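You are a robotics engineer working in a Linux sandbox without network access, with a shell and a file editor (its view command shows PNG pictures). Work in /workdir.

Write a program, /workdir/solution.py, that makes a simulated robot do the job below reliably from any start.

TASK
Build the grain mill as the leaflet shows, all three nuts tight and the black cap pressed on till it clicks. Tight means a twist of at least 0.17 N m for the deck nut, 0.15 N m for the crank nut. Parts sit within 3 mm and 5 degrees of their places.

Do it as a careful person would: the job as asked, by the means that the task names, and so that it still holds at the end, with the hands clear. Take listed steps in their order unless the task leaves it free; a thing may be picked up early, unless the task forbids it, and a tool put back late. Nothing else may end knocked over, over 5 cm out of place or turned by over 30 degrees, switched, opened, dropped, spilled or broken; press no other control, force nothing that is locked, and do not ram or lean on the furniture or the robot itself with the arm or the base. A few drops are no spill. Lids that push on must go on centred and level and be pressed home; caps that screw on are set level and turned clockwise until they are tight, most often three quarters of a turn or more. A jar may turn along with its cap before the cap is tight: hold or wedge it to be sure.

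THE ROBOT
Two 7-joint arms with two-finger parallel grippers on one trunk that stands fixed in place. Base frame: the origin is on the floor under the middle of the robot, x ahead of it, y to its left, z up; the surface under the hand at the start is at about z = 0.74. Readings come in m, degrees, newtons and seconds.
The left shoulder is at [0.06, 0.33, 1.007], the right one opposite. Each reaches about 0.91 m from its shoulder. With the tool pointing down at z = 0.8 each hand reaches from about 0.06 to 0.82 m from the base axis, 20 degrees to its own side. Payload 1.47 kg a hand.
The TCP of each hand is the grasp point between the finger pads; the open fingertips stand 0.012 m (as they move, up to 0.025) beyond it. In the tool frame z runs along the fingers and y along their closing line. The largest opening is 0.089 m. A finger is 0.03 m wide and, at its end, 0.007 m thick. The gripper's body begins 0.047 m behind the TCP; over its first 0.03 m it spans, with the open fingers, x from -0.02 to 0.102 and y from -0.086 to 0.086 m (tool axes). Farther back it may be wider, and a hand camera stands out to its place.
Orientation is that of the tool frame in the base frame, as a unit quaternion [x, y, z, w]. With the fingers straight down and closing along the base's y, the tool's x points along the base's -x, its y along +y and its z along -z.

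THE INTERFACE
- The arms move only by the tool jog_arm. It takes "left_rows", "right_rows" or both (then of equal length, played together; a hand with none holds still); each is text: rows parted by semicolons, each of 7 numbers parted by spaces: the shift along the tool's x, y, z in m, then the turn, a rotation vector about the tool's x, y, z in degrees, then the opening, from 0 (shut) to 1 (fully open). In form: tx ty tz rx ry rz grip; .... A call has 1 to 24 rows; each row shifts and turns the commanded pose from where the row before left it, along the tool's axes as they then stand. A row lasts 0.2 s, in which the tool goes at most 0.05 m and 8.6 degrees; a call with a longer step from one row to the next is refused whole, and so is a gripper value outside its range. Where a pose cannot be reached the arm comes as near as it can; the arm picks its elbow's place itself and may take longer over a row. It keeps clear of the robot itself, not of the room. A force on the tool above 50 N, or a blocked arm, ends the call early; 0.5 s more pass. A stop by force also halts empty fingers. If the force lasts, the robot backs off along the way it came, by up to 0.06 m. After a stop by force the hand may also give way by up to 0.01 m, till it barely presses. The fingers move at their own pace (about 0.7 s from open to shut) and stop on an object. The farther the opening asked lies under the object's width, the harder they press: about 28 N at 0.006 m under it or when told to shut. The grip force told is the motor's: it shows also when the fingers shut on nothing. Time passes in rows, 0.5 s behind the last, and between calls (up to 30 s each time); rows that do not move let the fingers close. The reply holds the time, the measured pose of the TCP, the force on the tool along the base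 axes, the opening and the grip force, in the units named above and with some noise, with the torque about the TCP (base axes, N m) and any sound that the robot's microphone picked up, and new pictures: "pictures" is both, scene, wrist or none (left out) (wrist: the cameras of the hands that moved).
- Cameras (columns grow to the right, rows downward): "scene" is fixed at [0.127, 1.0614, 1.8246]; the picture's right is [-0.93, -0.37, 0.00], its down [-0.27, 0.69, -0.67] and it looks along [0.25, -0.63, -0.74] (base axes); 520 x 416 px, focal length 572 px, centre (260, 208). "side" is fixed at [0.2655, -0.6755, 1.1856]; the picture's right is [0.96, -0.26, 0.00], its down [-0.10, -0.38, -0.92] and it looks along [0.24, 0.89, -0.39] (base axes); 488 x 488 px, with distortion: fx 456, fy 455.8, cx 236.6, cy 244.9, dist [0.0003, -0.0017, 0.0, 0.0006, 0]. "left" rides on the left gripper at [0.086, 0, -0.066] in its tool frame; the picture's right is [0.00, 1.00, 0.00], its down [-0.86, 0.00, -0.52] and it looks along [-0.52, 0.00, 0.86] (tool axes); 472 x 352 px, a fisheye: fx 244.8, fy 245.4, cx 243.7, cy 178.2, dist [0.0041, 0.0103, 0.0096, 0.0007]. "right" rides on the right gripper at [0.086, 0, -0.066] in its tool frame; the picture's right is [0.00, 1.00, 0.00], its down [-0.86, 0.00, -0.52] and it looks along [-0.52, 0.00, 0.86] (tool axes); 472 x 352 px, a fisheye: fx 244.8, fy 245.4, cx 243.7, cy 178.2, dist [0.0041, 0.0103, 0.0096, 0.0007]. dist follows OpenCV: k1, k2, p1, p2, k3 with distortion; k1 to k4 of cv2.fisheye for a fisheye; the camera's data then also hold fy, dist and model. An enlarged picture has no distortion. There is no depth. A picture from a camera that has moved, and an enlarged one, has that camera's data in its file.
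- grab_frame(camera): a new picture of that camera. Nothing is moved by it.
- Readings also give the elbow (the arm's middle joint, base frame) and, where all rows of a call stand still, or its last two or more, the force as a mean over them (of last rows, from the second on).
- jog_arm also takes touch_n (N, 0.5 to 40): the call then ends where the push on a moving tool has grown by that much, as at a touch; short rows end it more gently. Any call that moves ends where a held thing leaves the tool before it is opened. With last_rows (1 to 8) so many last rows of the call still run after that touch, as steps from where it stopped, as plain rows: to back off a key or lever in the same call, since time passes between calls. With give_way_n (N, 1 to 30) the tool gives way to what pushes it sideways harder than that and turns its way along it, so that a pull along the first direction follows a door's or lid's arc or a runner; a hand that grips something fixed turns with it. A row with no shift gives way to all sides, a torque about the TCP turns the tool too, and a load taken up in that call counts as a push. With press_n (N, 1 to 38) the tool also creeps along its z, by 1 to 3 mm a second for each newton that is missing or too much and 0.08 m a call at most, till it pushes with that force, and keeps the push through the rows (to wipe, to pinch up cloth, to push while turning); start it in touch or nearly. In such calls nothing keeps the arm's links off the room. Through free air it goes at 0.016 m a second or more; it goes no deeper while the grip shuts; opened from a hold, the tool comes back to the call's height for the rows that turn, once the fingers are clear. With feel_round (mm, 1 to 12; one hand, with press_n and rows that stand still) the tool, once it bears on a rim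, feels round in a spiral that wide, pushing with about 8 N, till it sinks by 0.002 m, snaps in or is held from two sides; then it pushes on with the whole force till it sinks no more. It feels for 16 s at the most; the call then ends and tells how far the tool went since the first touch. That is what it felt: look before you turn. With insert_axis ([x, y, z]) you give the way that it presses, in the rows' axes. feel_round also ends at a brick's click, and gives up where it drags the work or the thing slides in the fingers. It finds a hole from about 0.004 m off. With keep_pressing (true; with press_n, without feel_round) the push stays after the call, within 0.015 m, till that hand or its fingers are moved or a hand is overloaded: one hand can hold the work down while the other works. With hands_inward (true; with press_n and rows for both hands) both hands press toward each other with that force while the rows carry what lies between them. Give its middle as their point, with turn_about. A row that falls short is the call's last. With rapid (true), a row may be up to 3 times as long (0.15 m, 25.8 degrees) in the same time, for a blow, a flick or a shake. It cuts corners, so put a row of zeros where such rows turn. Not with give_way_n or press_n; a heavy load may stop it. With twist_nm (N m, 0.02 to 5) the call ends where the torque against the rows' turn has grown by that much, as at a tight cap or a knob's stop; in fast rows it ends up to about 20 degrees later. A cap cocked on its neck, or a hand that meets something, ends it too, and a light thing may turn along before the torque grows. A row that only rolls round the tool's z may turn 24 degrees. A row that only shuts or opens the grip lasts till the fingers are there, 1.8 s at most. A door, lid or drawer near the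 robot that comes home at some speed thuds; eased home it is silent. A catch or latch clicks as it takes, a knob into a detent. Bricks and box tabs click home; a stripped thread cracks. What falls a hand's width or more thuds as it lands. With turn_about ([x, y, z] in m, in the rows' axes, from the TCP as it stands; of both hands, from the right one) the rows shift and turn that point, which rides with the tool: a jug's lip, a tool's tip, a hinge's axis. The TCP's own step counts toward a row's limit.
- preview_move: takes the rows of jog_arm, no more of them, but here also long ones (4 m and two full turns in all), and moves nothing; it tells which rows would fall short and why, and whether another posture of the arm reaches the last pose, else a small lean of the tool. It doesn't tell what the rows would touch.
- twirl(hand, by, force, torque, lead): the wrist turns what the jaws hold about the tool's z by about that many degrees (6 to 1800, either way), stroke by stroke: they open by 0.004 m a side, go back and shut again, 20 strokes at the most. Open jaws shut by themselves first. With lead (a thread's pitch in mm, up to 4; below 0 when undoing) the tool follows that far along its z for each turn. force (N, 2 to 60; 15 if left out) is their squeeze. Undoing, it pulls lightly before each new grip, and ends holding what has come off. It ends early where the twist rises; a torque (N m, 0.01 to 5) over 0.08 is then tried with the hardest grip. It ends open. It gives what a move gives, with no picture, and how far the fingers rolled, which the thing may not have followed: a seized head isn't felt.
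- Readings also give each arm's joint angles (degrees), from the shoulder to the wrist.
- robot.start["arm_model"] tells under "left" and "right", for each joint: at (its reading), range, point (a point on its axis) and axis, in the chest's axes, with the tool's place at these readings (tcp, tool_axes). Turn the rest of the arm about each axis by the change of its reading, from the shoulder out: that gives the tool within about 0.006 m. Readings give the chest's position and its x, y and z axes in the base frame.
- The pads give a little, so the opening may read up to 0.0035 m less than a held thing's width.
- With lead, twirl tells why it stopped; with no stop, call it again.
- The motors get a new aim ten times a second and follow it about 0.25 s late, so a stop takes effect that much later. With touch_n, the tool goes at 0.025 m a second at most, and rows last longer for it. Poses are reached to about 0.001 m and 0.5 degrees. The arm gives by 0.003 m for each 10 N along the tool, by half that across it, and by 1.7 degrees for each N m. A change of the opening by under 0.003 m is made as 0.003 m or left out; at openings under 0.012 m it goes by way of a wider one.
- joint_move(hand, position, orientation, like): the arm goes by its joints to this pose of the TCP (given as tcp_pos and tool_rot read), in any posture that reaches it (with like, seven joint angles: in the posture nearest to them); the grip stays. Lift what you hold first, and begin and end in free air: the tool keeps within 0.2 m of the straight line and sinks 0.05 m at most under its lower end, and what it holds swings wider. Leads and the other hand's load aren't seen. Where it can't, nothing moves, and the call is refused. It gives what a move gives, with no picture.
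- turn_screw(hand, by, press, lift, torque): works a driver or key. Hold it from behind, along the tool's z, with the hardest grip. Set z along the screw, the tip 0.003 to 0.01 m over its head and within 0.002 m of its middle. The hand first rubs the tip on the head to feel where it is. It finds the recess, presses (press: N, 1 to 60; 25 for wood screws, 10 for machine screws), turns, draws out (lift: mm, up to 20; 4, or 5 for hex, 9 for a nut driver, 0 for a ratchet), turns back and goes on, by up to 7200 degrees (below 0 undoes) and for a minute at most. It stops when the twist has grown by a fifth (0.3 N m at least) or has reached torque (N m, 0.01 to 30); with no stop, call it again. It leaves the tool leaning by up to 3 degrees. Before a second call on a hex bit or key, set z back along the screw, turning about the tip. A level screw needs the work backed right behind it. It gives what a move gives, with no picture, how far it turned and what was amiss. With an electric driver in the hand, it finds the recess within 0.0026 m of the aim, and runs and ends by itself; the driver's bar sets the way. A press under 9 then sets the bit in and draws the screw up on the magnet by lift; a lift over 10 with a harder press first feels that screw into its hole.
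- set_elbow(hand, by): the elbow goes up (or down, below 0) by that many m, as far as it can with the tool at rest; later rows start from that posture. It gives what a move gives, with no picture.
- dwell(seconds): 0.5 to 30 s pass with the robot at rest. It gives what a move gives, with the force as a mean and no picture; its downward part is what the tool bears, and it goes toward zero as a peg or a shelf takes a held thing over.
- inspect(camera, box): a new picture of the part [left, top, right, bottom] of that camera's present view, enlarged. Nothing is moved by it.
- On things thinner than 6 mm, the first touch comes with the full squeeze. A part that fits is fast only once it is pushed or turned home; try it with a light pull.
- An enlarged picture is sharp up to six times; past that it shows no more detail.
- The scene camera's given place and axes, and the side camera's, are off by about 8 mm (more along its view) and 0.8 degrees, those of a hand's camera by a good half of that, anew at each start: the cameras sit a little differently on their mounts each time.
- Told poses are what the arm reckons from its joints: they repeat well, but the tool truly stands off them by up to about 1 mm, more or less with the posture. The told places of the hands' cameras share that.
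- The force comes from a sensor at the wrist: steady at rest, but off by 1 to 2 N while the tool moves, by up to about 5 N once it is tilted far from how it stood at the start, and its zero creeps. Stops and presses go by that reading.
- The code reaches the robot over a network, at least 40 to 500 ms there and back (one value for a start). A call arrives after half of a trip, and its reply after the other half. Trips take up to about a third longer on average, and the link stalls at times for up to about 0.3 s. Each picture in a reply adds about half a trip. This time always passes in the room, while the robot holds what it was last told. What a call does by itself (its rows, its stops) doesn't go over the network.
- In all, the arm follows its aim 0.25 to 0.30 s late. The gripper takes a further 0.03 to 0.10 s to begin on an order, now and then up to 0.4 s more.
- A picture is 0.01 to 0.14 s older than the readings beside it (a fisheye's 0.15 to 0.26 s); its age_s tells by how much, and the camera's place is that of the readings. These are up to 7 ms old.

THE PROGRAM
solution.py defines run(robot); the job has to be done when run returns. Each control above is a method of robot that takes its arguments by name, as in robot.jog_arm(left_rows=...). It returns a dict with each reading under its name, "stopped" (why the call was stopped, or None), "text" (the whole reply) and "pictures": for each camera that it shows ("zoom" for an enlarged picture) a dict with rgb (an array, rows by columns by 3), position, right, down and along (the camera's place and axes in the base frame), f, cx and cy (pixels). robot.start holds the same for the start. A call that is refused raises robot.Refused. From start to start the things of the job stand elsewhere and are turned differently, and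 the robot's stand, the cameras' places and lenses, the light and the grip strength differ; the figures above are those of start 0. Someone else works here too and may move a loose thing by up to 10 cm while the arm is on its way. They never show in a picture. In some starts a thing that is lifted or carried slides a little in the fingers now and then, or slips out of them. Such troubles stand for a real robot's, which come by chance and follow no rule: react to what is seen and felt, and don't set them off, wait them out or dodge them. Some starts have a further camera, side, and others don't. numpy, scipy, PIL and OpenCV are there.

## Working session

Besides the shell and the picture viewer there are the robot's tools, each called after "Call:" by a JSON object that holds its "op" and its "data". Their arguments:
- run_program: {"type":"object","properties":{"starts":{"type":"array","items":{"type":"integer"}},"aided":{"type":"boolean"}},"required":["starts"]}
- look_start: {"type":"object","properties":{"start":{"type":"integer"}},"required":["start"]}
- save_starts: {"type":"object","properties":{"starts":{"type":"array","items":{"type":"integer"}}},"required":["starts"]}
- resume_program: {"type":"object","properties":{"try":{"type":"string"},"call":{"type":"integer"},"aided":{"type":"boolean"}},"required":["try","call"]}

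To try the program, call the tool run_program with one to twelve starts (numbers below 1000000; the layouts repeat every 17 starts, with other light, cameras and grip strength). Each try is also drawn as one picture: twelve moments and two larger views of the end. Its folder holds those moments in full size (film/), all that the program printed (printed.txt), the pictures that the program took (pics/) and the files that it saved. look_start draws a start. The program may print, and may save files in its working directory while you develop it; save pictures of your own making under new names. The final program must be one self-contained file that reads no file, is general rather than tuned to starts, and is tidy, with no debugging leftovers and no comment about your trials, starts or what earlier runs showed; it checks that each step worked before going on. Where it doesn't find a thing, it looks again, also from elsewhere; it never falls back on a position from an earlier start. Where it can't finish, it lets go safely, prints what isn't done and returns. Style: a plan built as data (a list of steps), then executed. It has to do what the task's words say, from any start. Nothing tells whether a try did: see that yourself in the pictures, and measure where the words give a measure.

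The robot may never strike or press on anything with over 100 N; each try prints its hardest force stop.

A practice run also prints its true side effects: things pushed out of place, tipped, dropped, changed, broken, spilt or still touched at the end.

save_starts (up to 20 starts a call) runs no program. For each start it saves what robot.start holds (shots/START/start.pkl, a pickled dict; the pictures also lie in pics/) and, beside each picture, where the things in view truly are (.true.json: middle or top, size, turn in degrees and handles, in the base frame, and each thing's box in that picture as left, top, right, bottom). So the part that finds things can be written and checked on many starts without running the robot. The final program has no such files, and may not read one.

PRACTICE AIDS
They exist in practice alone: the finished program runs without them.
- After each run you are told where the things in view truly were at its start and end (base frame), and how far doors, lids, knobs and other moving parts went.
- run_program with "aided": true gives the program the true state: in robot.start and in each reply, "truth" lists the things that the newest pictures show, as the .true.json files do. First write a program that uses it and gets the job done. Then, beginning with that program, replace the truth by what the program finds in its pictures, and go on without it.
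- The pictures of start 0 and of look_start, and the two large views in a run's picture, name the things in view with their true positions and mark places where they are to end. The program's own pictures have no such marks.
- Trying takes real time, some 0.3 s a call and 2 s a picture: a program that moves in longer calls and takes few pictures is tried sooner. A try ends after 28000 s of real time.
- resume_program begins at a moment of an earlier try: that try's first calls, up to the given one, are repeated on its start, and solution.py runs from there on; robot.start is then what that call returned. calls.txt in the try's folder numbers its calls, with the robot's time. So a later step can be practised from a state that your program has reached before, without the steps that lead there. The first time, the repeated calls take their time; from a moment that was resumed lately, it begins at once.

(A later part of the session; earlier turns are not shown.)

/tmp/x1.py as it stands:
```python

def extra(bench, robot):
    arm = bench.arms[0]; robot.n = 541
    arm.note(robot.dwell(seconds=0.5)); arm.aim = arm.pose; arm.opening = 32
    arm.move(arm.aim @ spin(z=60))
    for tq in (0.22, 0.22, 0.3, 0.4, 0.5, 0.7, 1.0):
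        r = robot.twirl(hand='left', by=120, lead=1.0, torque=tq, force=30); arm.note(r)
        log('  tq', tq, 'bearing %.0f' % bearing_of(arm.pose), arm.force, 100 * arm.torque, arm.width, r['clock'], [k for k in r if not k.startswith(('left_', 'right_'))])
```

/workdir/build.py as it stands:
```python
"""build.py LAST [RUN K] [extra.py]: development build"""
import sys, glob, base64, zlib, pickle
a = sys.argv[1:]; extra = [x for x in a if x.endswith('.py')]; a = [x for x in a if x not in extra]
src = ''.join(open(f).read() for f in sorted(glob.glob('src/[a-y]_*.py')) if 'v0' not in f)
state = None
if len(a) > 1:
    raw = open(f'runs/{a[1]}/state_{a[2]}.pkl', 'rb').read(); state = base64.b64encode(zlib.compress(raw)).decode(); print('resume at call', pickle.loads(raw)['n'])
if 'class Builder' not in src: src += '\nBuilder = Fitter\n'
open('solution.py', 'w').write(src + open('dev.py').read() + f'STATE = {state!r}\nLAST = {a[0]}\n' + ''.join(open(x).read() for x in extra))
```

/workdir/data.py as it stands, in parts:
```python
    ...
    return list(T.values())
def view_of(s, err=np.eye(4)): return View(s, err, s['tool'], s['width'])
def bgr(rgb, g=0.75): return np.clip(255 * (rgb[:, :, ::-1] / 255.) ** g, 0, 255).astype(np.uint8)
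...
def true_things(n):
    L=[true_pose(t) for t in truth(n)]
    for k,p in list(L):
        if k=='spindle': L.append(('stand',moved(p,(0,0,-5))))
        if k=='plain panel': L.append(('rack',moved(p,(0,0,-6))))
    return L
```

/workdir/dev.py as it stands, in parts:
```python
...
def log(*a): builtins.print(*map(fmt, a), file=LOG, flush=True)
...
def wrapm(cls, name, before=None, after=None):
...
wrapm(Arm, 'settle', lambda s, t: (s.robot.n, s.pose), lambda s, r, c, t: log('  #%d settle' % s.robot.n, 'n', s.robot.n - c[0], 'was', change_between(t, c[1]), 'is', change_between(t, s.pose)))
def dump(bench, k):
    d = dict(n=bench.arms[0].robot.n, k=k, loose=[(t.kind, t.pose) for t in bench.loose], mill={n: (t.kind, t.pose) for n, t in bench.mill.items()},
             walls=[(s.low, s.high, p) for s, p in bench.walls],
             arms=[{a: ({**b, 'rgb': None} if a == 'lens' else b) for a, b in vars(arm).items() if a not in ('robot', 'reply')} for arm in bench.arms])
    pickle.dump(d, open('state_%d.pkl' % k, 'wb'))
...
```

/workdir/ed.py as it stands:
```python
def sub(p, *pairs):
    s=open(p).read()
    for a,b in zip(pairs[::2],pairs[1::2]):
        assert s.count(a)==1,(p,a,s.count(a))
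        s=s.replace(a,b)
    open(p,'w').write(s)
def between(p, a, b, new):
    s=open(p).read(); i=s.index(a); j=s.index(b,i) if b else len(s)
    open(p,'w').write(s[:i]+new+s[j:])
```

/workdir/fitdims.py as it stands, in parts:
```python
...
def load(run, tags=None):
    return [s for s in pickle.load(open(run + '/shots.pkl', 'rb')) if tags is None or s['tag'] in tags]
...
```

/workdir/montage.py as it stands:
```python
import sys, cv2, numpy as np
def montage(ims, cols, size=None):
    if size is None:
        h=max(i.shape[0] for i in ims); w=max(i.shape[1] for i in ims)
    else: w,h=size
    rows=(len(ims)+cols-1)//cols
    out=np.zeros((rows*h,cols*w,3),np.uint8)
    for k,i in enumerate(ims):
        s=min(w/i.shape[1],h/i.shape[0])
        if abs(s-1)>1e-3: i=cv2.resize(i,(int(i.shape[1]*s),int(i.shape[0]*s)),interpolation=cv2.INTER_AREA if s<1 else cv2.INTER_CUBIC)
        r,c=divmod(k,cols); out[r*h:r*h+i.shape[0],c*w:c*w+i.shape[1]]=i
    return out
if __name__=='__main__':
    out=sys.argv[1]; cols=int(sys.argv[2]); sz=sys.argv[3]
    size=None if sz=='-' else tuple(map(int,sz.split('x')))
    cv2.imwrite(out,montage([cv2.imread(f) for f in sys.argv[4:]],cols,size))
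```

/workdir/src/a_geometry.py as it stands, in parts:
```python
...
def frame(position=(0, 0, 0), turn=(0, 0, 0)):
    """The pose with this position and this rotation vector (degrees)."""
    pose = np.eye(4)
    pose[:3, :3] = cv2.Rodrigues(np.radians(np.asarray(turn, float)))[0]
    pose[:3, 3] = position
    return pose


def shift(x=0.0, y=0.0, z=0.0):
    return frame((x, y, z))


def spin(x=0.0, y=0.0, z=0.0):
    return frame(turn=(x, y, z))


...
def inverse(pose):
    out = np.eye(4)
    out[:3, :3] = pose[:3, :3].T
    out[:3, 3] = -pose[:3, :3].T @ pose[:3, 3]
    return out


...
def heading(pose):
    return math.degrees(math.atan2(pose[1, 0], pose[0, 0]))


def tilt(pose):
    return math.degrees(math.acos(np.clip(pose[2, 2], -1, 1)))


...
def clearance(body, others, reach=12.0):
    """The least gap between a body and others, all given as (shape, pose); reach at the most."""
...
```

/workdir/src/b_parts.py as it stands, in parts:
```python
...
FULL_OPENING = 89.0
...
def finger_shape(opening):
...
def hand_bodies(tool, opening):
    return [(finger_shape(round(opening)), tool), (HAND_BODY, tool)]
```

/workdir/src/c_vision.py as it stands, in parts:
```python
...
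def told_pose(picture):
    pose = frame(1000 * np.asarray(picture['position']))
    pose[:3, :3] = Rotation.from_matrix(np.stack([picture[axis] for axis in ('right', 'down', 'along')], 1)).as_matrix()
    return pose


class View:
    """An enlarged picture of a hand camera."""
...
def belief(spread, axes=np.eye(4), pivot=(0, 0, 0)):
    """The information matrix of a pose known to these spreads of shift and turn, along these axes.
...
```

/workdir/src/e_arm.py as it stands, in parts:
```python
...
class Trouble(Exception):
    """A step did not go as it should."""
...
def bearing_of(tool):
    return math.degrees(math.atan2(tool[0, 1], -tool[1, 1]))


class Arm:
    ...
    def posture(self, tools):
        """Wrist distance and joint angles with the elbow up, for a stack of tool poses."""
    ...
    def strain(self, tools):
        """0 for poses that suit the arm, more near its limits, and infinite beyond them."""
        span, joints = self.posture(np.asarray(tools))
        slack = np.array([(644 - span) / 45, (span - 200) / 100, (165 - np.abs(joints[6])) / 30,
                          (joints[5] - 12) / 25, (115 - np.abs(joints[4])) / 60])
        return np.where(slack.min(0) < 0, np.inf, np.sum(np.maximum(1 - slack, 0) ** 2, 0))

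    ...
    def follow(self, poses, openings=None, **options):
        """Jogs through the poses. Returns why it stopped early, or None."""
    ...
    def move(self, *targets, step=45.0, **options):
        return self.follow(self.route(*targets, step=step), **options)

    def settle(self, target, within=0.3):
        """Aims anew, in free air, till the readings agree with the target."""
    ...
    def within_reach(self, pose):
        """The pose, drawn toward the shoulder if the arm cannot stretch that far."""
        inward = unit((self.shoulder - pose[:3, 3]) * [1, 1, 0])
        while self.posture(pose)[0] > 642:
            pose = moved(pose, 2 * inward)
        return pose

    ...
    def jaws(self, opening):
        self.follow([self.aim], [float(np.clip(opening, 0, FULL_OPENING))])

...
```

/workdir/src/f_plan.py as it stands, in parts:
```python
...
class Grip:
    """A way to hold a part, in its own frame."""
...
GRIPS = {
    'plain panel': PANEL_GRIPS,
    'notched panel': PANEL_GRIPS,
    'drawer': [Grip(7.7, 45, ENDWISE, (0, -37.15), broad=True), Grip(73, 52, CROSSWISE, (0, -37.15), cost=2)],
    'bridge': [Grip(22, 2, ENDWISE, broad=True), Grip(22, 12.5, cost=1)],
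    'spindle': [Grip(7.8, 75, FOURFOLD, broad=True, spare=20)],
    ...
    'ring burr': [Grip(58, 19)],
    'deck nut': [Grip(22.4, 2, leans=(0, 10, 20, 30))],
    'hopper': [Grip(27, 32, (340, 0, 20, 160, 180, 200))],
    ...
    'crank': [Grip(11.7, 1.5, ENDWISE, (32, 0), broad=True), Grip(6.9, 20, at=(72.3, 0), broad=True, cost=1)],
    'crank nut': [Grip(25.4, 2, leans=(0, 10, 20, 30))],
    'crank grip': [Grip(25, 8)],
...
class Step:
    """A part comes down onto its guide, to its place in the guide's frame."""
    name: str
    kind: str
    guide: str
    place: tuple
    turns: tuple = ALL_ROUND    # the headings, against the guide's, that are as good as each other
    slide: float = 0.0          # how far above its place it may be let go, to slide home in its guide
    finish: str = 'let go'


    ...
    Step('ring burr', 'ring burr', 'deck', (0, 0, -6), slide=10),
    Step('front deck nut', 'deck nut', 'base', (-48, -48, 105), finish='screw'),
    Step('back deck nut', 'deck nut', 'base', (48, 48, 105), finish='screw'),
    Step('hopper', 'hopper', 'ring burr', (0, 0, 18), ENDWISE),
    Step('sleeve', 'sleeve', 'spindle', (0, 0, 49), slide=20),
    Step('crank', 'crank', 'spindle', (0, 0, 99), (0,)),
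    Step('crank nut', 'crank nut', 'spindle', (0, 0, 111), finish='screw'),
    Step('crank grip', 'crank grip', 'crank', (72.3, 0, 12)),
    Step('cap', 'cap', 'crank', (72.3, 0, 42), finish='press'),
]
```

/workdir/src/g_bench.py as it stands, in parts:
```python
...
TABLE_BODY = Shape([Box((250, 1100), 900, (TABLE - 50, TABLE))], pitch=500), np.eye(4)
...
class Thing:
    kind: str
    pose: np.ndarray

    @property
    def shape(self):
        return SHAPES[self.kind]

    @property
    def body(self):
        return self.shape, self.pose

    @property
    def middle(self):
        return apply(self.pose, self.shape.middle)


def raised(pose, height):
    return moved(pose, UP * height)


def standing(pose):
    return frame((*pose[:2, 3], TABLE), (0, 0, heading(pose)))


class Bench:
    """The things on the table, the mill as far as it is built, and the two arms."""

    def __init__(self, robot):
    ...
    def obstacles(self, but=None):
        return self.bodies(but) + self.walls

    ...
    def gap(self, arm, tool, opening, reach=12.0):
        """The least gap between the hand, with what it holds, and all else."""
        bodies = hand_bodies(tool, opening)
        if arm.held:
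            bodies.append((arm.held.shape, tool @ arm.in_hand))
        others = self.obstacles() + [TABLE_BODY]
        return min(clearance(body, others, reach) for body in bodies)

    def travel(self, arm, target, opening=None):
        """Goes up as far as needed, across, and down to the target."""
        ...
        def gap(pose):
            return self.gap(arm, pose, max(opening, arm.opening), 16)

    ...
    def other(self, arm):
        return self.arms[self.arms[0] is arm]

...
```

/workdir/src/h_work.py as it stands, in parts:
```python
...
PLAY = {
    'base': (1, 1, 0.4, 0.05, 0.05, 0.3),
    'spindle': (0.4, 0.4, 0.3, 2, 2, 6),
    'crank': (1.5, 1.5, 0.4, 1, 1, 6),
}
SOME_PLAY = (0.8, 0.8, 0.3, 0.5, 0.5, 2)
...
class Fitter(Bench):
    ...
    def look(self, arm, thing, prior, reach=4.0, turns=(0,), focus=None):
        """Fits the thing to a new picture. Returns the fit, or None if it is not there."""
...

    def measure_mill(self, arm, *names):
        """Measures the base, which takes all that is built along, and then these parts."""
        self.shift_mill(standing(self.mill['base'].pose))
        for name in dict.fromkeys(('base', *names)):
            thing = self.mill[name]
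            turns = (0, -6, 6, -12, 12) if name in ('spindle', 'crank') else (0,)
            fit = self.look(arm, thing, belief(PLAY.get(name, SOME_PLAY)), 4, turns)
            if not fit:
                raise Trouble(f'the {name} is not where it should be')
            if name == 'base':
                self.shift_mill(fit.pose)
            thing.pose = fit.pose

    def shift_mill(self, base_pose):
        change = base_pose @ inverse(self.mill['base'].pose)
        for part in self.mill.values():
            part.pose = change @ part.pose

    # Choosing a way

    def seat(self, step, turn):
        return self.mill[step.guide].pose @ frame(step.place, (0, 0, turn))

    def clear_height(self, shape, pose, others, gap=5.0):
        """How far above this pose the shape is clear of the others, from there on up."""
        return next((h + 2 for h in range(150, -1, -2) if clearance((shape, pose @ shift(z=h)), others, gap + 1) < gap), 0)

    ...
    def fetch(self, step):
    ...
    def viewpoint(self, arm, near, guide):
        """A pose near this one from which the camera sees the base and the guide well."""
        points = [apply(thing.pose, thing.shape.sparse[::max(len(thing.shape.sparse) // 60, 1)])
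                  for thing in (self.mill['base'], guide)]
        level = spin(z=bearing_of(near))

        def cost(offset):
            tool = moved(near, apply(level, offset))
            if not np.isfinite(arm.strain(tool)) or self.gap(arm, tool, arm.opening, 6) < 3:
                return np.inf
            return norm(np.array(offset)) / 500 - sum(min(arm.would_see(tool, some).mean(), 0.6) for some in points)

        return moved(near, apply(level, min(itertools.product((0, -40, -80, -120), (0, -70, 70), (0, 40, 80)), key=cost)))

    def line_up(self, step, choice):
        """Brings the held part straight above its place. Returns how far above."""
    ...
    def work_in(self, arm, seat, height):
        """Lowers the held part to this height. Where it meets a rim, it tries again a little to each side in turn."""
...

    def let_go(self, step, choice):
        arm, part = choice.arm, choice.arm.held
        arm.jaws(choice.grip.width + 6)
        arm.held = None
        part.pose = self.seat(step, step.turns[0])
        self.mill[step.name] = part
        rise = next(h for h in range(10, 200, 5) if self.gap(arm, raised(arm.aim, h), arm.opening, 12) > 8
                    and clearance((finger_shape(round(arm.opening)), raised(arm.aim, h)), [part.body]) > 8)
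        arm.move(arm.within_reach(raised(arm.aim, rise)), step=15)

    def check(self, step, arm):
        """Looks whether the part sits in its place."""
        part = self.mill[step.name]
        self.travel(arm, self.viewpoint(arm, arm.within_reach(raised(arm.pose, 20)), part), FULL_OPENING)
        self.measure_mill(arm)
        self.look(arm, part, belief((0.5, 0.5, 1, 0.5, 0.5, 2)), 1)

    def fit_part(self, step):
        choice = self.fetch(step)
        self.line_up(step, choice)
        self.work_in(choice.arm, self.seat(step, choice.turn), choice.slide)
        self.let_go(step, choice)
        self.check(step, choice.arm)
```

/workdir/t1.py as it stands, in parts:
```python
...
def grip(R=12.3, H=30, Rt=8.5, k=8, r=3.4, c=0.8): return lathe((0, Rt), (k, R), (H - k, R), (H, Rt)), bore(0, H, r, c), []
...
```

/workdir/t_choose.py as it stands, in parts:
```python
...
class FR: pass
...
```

```bash
cd /workdir; ls; ls runs | tail -20; ls start0/pics shots | head -40
```

```text
a.txt
b.txt
build.py
cols.pkl
data.py
dev.py
ed.py
err1.json
errs.pkl
exp1.py
exp2.py
fa.pkl
fb.pkl
fitdims.py
log.txt
montage.py
mosaic.py
ov.py
pics
runs
shots
showshots.py
solution.py
src
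start0
t1.py
t_cal.py
t_choose.py
t_col.py
t_find.py
t_find2.py
v
x1.py
012_start15
012_start16
012_start8
012_start9
013_start0
014_start0
015_start0
016_start0
017_start0
018_start0
019_start0
019_start1
020_start0
021_start0
022_start0
023_start0
024_start0
025_start0
026_start0
027_start0
shots:
0
1
10
11
12
13
14
15
16
17
2
27
3
4
44
5
6
7
8
9

start0/pics:
000_left.json
000_left.png
000_right.json
000_right.png
000_scene.json
000_scene.png
000_side.json
000_side.png
```

```bash
cd /workdir && tail -60 runs/024_start0/log.txt; ls runs/024_start0 | head -20; ls runs/024_start0/film
```

```text
STEP 7 cone burr #349 cpu 0
  choose left w 25.60 lean 0 bearing -61 -> 4 slide 11 0.1s
  #354 crept [0.4 -0.3 0.8]
  #355 look l cone burr sup 0.70 len 261 d [-0.1 -0.5 0.2 -0.0 -0.0 16.1]
  choose left w 25.60 lean 0 bearing -45 -> 4 slide 11 0.1s
  #357 crept [0.2 0.1 0.4]
  #358 look l cone burr sup 0.69 len 255 d [-0.4 -0.3 0.4 -0.0 -0.0 -0.1]
  #361 jaws 15.6 -> 25.2 F [0.2 -0.1 0.5] joints [33, 49, 29, 83, -26, 55, 24] [54, 45, 0, 84, 0, 51, 9]
  #365 look l cone burr* sup 0.69 len 196 d [0.4 0.3 -0.1 0.1 -0.3 -0.1]
  #367 crept [0.1 0.0 0.3]
  #368 look l base sup 0.65 len 2201 d [0.1 0.2 -0.4 0.0 -0.1 0.2]
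  #369 look l spindle sup 0.63 len 312 d [0.2 -0.1 0.3 -0.0 -0.1 -1.2]
  #372 look l cone burr* sup 0.68 len 196 d [0.1 -0.0 0.1 -0.0 -0.1 0.0]
  #377 lower to 11.00 at [-1.2 0.6 9.9] F [-0.3 -0.6 0.1] False
  #378 jaws 31.6 -> 31.6 F [-0.3 -0.8 0.1] joints [1, 29, 20, 96, -11, 57, 27] [18, 27, 0, 96, 0, 56, 20]
  #382 look l base sup 0.62 len 1978 d [0.0 -0.1 0.3 0.0 -0.1 0.0]
  #383 look l cone burr sup 0.69 len 258 d [-0.1 -0.2 0.1 -0.0 0.1 1.1]
STEP 8 deck #383 cpu 3
  choose left w 39 lean 40 bearing -31 -> 93 slide 9 0.7s
  #386 look l deck sup 0.74 len 742 d [0.2 -0.8 0.7 -1.7 -1.5 -0.1]
  #388 crept [0.0 -0.1 0.3]
  #389 look l deck sup 0.73 len 625 d [-0.3 -0.2 -0.3 0.1 0.1 0.0]
  #394 jaws 29.0 -> 35.7 F [0.5 -0.7 -0.1] joints [-23, 26, -23, 128, 85, 56, -144] [-44, 24, 0, 128, 79, 48, -143]
  #397 crept [0.0 -0.1 0.4]
  #398 look l deck* sup 0.65 len 588 d [-1.5 -0.9 1.4 1.2 -0.8 0.2]
  #402 look l base sup 0.65 len 1008 d [-0.1 0.1 -0.7 -0.2 0.0 -0.1]
  #404 crept [0.0 0.1 -0.3]
  #405 look l deck* sup 0.74 len 589 d [0.1 0.2 -1.7 -0.2 -1.7 -0.3]
  #409 lower to 9.00 at [-2.2 0.3 24.8] F [-0.3 -0.6 1.5] True
  #410 lower to 9.00 at [-2.1 0.3 24.8] F [-0.5 -0.5 1.3] True
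  #415 lower to 9.00 at [-0.8 0.6 12.3] F [0.1 -2.2 0.2] True
  #416 lower to 9.00 at [-0.9 0.8 10.9] F [-0.6 -2.3 -0.5] True
  #417 lower to 9.00 at [-0.5 0.4 9.8] F [0.0 -3.6 0.9] False
  #418 jaws 45.0 -> 44.9 F [-0.1 -0.8 1.1] joints [-101, -78, 95, 80, 36, 90, 94] [33, 39, 0, 81, -32, 87, 135]
  #422 look l base sup 0.67 len 502 d [0.5 1.2 2.7 0.5 -0.0 0.1]
  #423 look l deck sup 0.73 len 678 d [-0.7 0.4 -1.5 -0.5 0.1 -0.0]
STEP 9 ring burr #423 cpu 5
  choose left w 58 lean 0 bearing -30 -> -12 slide 5 0.5s
  #427 crept [0.0 0.0 0.5]
  #428 look l ring burr sup 0.66 len 830 d [0.2 0.2 -0.1 0.0 -0.0 0.5]
  #430 crept [0.3 -0.2 0.5]
  #431 look l ring burr sup 0.61 len 824 d [-0.1 -0.2 0.2 0.0 -0.0 -0.3]
  #436 jaws 48.0 -> 57.1 F [0.3 -0.5 -0.1] joints [31, 39, 1, 93, -1, 48, 3] [32, 39, 0, 93, 0, 48, 2]
  #440 look l ring burr* sup 0.67 len 807 d [-0.4 -0.3 0.1 -0.0 0.1 0.0]
  #442 crept [0.2 0.0 0.4]
  #443 look l base sup 0.65 len 1002 d [-0.3 -0.7 -2.3 -0.2 -0.0 -0.1]
  #444 look l deck sup 0.72 len 618 d [-0.3 0.8 0.7 -0.4 -0.2 0.0]
  #447 look l ring burr* sup 0.63 len 730 d [0.0 -0.0 0.0 0.0 -0.0 0.0]
  #451 lower to 5.00 at [-0.1 -0.4 5.0] F [0.0 -0.9 -1.9] False
  #452 jaws 64.0 -> 63.6 F [0.0 -1.0 0.2] joints [20, 27, -3, 97, 2, 56, 5] [18, 27, 0, 97, 0, 56, 6]
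  #456 look l base sup 0.66 len 1046 d [0.1 -0.3 0.3 -0.1 0.1 -0.0]
  #457 look l ring burr sup 0.69 len 684 d [-0.1 -0.1 -0.6 0.2 0.1 -0.0]
END #457
calls.txt
film
film.png
log.txt
o0355_cone_burr.jpg
o0358_cone_burr.jpg
o0365_cone_burr.jpg
o0368_base.jpg
o0369_spindle.jpg
o0372_cone_burr.jpg
o0382_base.jpg
o0383_cone_burr.jpg
o0386_deck.jpg
o0389_deck.jpg
o0398_deck.jpg
o0402_base.jpg
o0405_deck.jpg
o0422_base.jpg
o0423_deck.jpg
o0428_ring_burr.jpg
00_472s.png
01_497s.png
02_497s.png
03_528s.png
04_528s.png
05_556s.png
06_556s.png
07_586s.png
08_586s.png
09_617s.png
10_617s.png
11_617s.png
```

View /workdir/runs/024_start0/film.png

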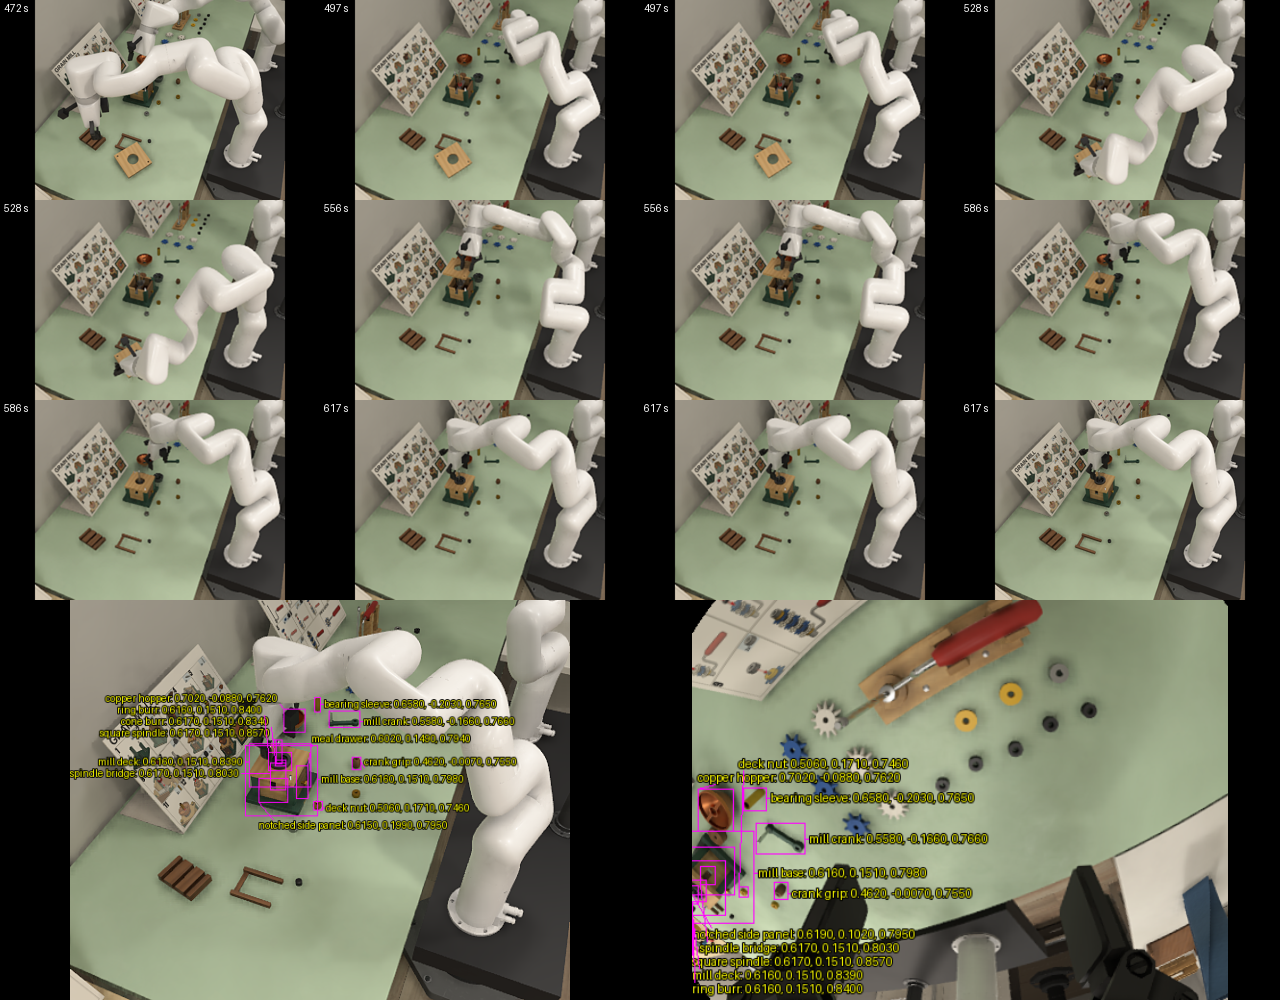

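```bash
cd /workdir && ls v | head -80; cat x1.py; cat runs/027_start0/log.txt | head -40; cat t_choose.py
```

```text
m.png
m2.png
m3.png
def run(robot):
    robot = Counted(robot); b, _ = restore(robot, STATE); a = b.arms[0]; a.wait(); a.aim = a.pose; a.opening = 0
    for i in range(7):
        log(a.pose[:3, 3], a.force); a.follow([raised(a.aim, -1)] * 3)
    for i in range(7):
        log(a.pose[:3, 3], a.force); a.follow([raised(a.aim, 1)] * 3)
    a.jaws(20); a.move(raised(a.aim, 70)); a.jaws(89)
    t = [t for t in b.loose if t.kind == 'plain panel'][0]; b.loose.remove(t); t.pose = b.seat(PLAN[0], 0); b.mill['p'] = t
    b.measure_mill(a); b.look(a, t, belief((2, 2, 2, 2, 2, 4)), 3)
END #457
   #544 twirl fingers rolled: 20.0 strokes: 2 stopped: the twist at the wrist rose to the torque asked for
  tq 0.22 bearing 16 [-0.4 -0.5 0.0] [6.0 -6.0 -1.0] 34.00 884.80 ['stopped', 'text', 'clock', 'chest position', 'chest axes', 'fingers rolled', 'strokes', 'pictures']
   #545 twirl fingers rolled: 97.0 strokes: 3 stopped: the twist at the wrist rose to the torque asked for
  tq 0.22 bearing -95 [-0.1 -1.0 0.0] [14.0 -1.0 0.0] 33.30 901.90 ['stopped', 'text', 'clock', 'chest position', 'chest axes', 'fingers rolled', 'strokes', 'pictures']
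   #546 twirl fingers rolled: 120.0 strokes: 3
  tq 0.30 bearing -90 [0.0 -0.9 0.1] [13.0 0.0 0.0] 34.00 918.40 ['stopped', 'text', 'clock', 'chest position', 'chest axes', 'fingers rolled', 'strokes', 'pictures']
   #547 twirl fingers rolled: 120.0 strokes: 3
  tq 0.40 bearing -90 [-0.2 -0.9 0.4] [13.0 -3.0 -1.0] 34.00 935.40 ['stopped', 'text', 'clock', 'chest position', 'chest axes', 'fingers rolled', 'strokes', 'pictures']
   #548 twirl fingers rolled: 120.0 strokes: 3
  tq 0.50 bearing -90 [-0.1 -0.9 0.2] [12.0 0.0 0.0] 34.30 952.40 ['stopped', 'text', 'clock', 'chest position', 'chest axes', 'fingers rolled', 'strokes', 'pictures']
   #549 twirl fingers rolled: 120.0 strokes: 3
  tq 0.70 bearing -90 [-0.2 -0.9 0.3] [13.0 -2.0 -1.0] 33.30 969.10 ['stopped', 'text', 'clock', 'chest position', 'chest axes', 'fingers rolled', 'strokes', 'pictures']
   #550 twirl fingers rolled: 120.0 strokes: 3
  tq 1.00 bearing -89 [0.0 -1.1 0.2] [16.0 0.0 -1.0] 33.30 984.90 ['stopped', 'text', 'clock', 'chest position', 'chest axes', 'fingers rolled', 'strokes', 'pictures']
from data import *
R={**pickle.load(open('fa.pkl','rb')),**pickle.load(open('fb.pkl','rb'))}
class FR: pass
def bench_of(n):
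    r=FR(); r.start=pickle.load(open(f'shots/{n}/start.pkl','rb')); b=Fitter(r)
    T=true_things(n); b.mill['base']=Thing(*next(t for t in T if t[0]=='base'))
    b.loose=[Thing(*t) for t in T if t[0] not in('base','deck nut')]
    b.adopt([Sighting(*c) for c in R[n]],{'deck nut':2,'cap':1,'crank nut':1})
    for s in shots(n,'survey'):
        v=view_of(s); b.walls+=leaflets(v,paint_masks(v))
    return b
if __name__=='__main__':
  for n in map(int,sys.argv[1:]):
    b=bench_of(n); out=[]; t0=time.time()
    for st in PLAN:
        th=min((t for t in b.loose if t.kind==st.kind),key=lambda t:t.pose[0,3])
        try:
            c=b.choose(st,th); out.append('%s%d%s%s'%(c.arm.side[0].upper(),round(180-tilt(c.hold)),'*' if c.grip.cost else '','/%d'%c.slide if c.slide else ''))
        except Trouble as e: out.append('FAIL:'+st.name)
        b.loose.remove(th); th.pose=b.seat(st,st.turns[0]); b.mill[st.name]=th
    print(n,*out,'%.0fs'%(time.time()-t0),flush=True)
```

```bash
cd /workdir && python - <<'EOF'
import re
s=open('data.py').read()
s=s.replace("def view_of(s, err=np.eye(4)): return View(s, err, s['tool'], s['width'])","def view_of(s, err=np.eye(4)): return View(s, s['tool'], inverse(s['tool']) @ told_pose(s) @ err, s['width'])")
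open('data.py','w').write(s)
EOF
cat > t_reach.py <<'EOF'
from t_choose import *
for n in range(17):
    r=FR(); r.start=pickle.load(open(f'shots/{n}/start.pkl','rb')); b=Fitter(r)
    base=next(t for t in true_things(n) if t[0]=='base')[1]
    out=[]
    for p in ((-48,-48,105),(48,48,105),(0,0,167),(72.3,0,197)):
        best=[]
        for a in b.arms:
            tool=base@frame(p)@GRIPS['deck nut'][0].tool(0,0)
            best.append('%4.0f'%a.posture(tool)[0])
        out.append('/'.join(best))
    print('%2d'%n,'base %4.0f %4.0f %4.0f'%(*base[:2,3],heading(base)),*out,sep='  ')
EOF
python t_reach.py
```

```text
 0  base  616  151  -87   461/ 663   582/ 680   537/ 682   575/ 650
 1  base  605  -32   -4   575/ 492   610/ 622   604/ 572   674/ 641
 2  base  609  -57  -86   540/ 527   673/ 577   621/ 565   675/ 553
 3  base  655  133  -94   506/ 686   620/ 694   578/ 700   608/ 664
 4  base  588   10    0   540/ 499   572/ 629   569/ 579   638/ 647
 5  base  591   39  -91   479/ 574   605/ 596   558/ 597   602/ 569
 6  base  608   58  -92   486/ 600   610/ 618   563/ 620   604/ 590
 7  base  590   62   -5   507/ 527   559/ 660   546/ 609   620/ 671
 8  base  599   32  -87   487/ 571   616/ 604   567/ 599   616/ 577
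 9  base  625   41  -91   507/ 601   633/ 626   585/ 625   628/ 598
10  base  665   -8  -90   563/ 603   692/ 642   641/ 634   686/ 613
11  base  629  124 -179   571/ 728   517/ 595   557/ 675   505/ 630
12  base  621   39  -85   503/ 590   632/ 628   583/ 620   632/ 600
13  base  663  154  -89   505/ 701   623/ 717   579/ 719   612/ 686
14  base  621  152  -92   468/ 674   583/ 679   541/ 686   574/ 650
15  base  646   96  -90   506/ 651   628/ 672   582/ 672   620/ 642
16  base  620    6  -88   517/ 573   647/ 609   597/ 603   645/ 582
```

```bash
cd /workdir && python - <<'EOF'
from ed import *
sub('src/f_plan.py',
"""    finish: str = 'let go'
""","""    short: float = 0.0          # how far above its place it comes to rest, to be screwed or pressed home
    twist: float = 0.0          # N m, for a nut
    finish: str = 'let_go'
""",
"""    Step('front deck nut', 'deck nut', 'base', (-48, -48, 105), finish='screw'),
    Step('back deck nut', 'deck nut', 'base', (48, 48, 105), finish='screw'),
""","""    Step('front deck nut', 'deck nut', 'deck', (-48, -48, 12), short=6.4, twist=0.17, finish='screw_down'),
    Step('back deck nut', 'deck nut', 'deck', (48, 48, 12), short=6.4, twist=0.17, finish='screw_down'),
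""",
"""(0, 0, 111), finish='screw'),""","""(0, 0, 111), short=6.4, twist=0.15, finish='screw_down'),""",
"""(72.3, 0, 42), finish='press'),""","""(72.3, 0, 42), short=6, finish='press_home'),""",
"Grip(22.4, 2, leans","Grip(22.4, 2.5, leans","Grip(25.4, 2, leans","Grip(25.4, 2.5, leans")
sub('src/g_bench.py',
"""        others = self.obstacles() + [TABLE_BODY]
        return min(""","""        other = self.other(arm)
        others = self.obstacles() + hand_bodies(other.pose, other.opening) + [TABLE_BODY]
        return min(""")
between('src/h_work.py', "    def measure_mill(", "    # Choosing a way", '''    @property
    def landmark(self):
        """The name of the part that shows best where the mill stands."""
        return 'deck' if 'deck' in self.mill else 'base'

    def measure_mill(self, arm, *names):
        """Measures the landmark, which takes all that is built along, and then these parts."""
        self.shift_mill('base', standing(self.mill['base'].pose))
        for name in dict.fromkeys((self.landmark, *names)):
            thing = self.mill[name]
            turns = (0, -6, 6, -12, 12) if name in ('spindle', 'crank') else (0,)
            fit = self.look(arm, thing, belief(PLAY.get(name, SOME_PLAY)), 4, turns)
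            if not fit:
                raise Trouble(f'the {name} is not where it should be')
            if name == self.landmark:
                self.shift_mill(name, fit.pose)
            thing.pose = fit.pose

    def shift_mill(self, name, pose):
        change = pose @ inverse(self.mill[name].pose)
        for part in self.mill.values():
            part.pose = change @ part.pose

''')
sub('src/h_work.py',
"""    'spindle': (0.4,""","""    'deck': (1, 1, 0.4, 0.1, 0.1, 0.4),
    'spindle': (0.4,""",
"for thing in (self.mill['base'], guide)]","for thing in (self.mill[self.landmark], guide)]",
"sees the base and the guide","sees the landmark and the guide")
between('src/h_work.py', "    def let_go(", None, '''    def let_go(self, step, choice):
        arm = choice.arm
        arm.jaws(choice.grip.width + 6)
        arm.held = None
        part = self.mill[step.name] = Thing(step.kind, self.seat(step, step.turns[0]))
        rise = next(h for h in range(10, 200, 5) if self.gap(arm, raised(arm.aim, h), arm.opening, 12) > 8
                    and clearance((finger_shape(round(arm.opening)), raised(arm.aim, h)), [part.body]) > 8)
        arm.move(arm.within_reach(raised(arm.aim, rise)), step=15)

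    def screw_down(self, step, choice):
        """Turns the nut clockwise, stroke by stroke, till the wrist feels the twist that makes it tight."""
        arm, wide, seat = choice.arm, choice.grip.width + 10, self.seat(step, choice.turn)
        axis = seat @ shift(*(inverse(seat) @ arm.pose @ arm.in_hand)[:2, 3])
        arm.jaws(wide)
        arm.held = None

        def tool(angle):
            return axis @ spin(z=-angle) @ choice.hold

        def free(angle):
            return np.isfinite(arm.strain(tool(angle))) and abs(arm.posture(tool(angle))[1][6]) < 140 \\
                and self.gap(arm, tool(angle), wide, 3) > 1

        def turn(start, end, most, opening, **options):
            poses = [tool(angle) for angle in np.linspace(start, end, 1 + math.ceil(abs(end - start) / most))]
            return arm.follow(poses, [opening] * len(poses), **options)

        def stroke(length, most, twist):
            """Returns whether the twist was reached."""
            arm.aim = tool(stroke.at)
            turn(stroke.at, first, fast, wide)
            reached = turn(first, min(first + length, last), most, 0, twist_nm=twist)
            stroke.at = first + (bearing_of(tool(first)) - bearing_of(arm.aim) + 10) % 360 - 10
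            return reached

        first, last = (max(itertools.takewhile(free, range(0, end, end // 20)), key=abs, default=0) for end in (-200, 200))
        fast = 23 if tilt(choice.hold) > 179 else 8
        arm.settle(raised(tool(0), step.short))
        arm.move(tool(0), step=4)
        stroke.at = 0
        for _ in range(math.ceil(360 * (step.short + 4) / max(last - first, 40))):
            if stroke(360, fast, 0.06) and any(stroke(69, 3, step.twist + spare) for spare in (0.05, 0.02)):
                return self.let_go(step, choice)
        raise Trouble(f'the {step.name} does not get tight')

    def check(self, step, arm):
        """Looks whether the part sits in its place."""
        part = self.mill[step.name]
        self.travel(arm, self.viewpoint(arm, arm.within_reach(raised(arm.pose, 20)), part), FULL_OPENING)
        self.measure_mill(arm)
        self.look(arm, part, belief((0.5, 0.5, 1, 0.5, 0.5, 2)), 1)

    def fit_part(self, step):
        choice = self.fetch(step)
        self.line_up(step, choice)
        self.work_in(choice.arm, self.seat(step, choice.turn), choice.slide + step.short)
        getattr(self, step.finish)(step, choice)
        self.check(step, choice.arm)
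''')
sub('dev.py', "def dump(bench, k):", """wrapm(Arm, 'follow', after=lambda s, r, c, poses, *a, **k: 'twist_nm' in k and log('  #%d stroke' % s.robot.n, len(poses), 'b %.0f' % bearing_of(s.pose), 'F', s.force, 'T', s.torque * 100, 'w', s.width, 'j7', s.joints[6]))
def dump(bench, k):""")
EOF
python build.py 15 024_start0 10
```

```text
resume at call 457
```

Call:
{"op": "resume_program", "data": {"try": "024_start0", "call": 457}}

```text
start 0: the program ran to its end; ended at 1563 s after 416 calls; force stops 0; side effects: none; picture: runs/028_start0/film.png
truly, at the start (base frame, m): mill base middle [0.616, 0.151, 0.798], turned -87.0 degrees; notched side panel middle [0.671, 0.506, 0.783], turned -103.0 degrees; plain back panel middle [0.706, 0.497, 0.783], turned -103.0 degrees; notched side panel middle [0.741, 0.489, 0.783], turned -103.0 degrees; meal drawer middle [0.607, 0.352, 0.776], turned -90.0 degrees; spindle bridge middle [0.431, 0.245, 0.75], turned 53.0 degrees; square spindle middle [0.666, 0.027, 0.806], turned -73.0 degrees; gap ring middle [0.563, -0.106, 0.743], turned 7.0 degrees; cone burr middle [0.431, -0.184, 0.75], turned 45.0 degrees; bearing sleeve middle [0.658, -0.203, 0.765], turned -119.0 degrees; mill deck middle [0.482, 0.528, 0.754], turned 148.0 degrees; ring burr middle [0.575, 0.008, 0.753], turned 25.0 degrees; copper hopper middle [0.702, -0.088, 0.762], turned -90.0 degrees; mill crank middle [0.558, -0.166, 0.766], turned 24.0 degrees; crank grip middle [0.462, -0.007, 0.755], turned -6.0 degrees; deck nut middle [0.506, 0.171, 0.746], turned -40.0 degrees
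truly, at the end (base frame, m): mill base middle [0.616, 0.151, 0.798], turned -88.0 degrees; notched side panel middle [0.614, 0.199, 0.795], turned -178.0 degrees; plain back panel middle [0.664, 0.153, 0.795], turned 92.0 degrees; notched side panel middle [0.619, 0.102, 0.795], turned -178.0 degrees; meal drawer middle [0.602, 0.149, 0.794], turned -87.0 degrees; spindle bridge middle [0.617, 0.151, 0.803], turned -88.0 degrees; square spindle middle [0.617, 0.151, 0.857], turned -86.0 degrees; cone burr middle [0.616, 0.151, 0.834], turned 92.0 degrees; bearing sleeve middle [0.658, -0.203, 0.765], turned -119.0 degrees; mill deck middle [0.615, 0.151, 0.839], turned -88.0 degrees; ring burr middle [0.615, 0.151, 0.84], turned 44.0 degrees; copper hopper middle [0.702, -0.088, 0.762], turned -90.0 degrees; mill crank middle [0.558, -0.166, 0.766], turned 24.0 degrees; crank grip middle [0.462, -0.007, 0.755], turned -6.0 degrees; deck nut middle [0.666, 0.105, 0.851], turned 55.0 degrees; deck nut middle [0.566, 0.197, 0.851], turned -16.0 degrees
FAILED Refused('row 1 steps farther than a row can; nothing moved')
```

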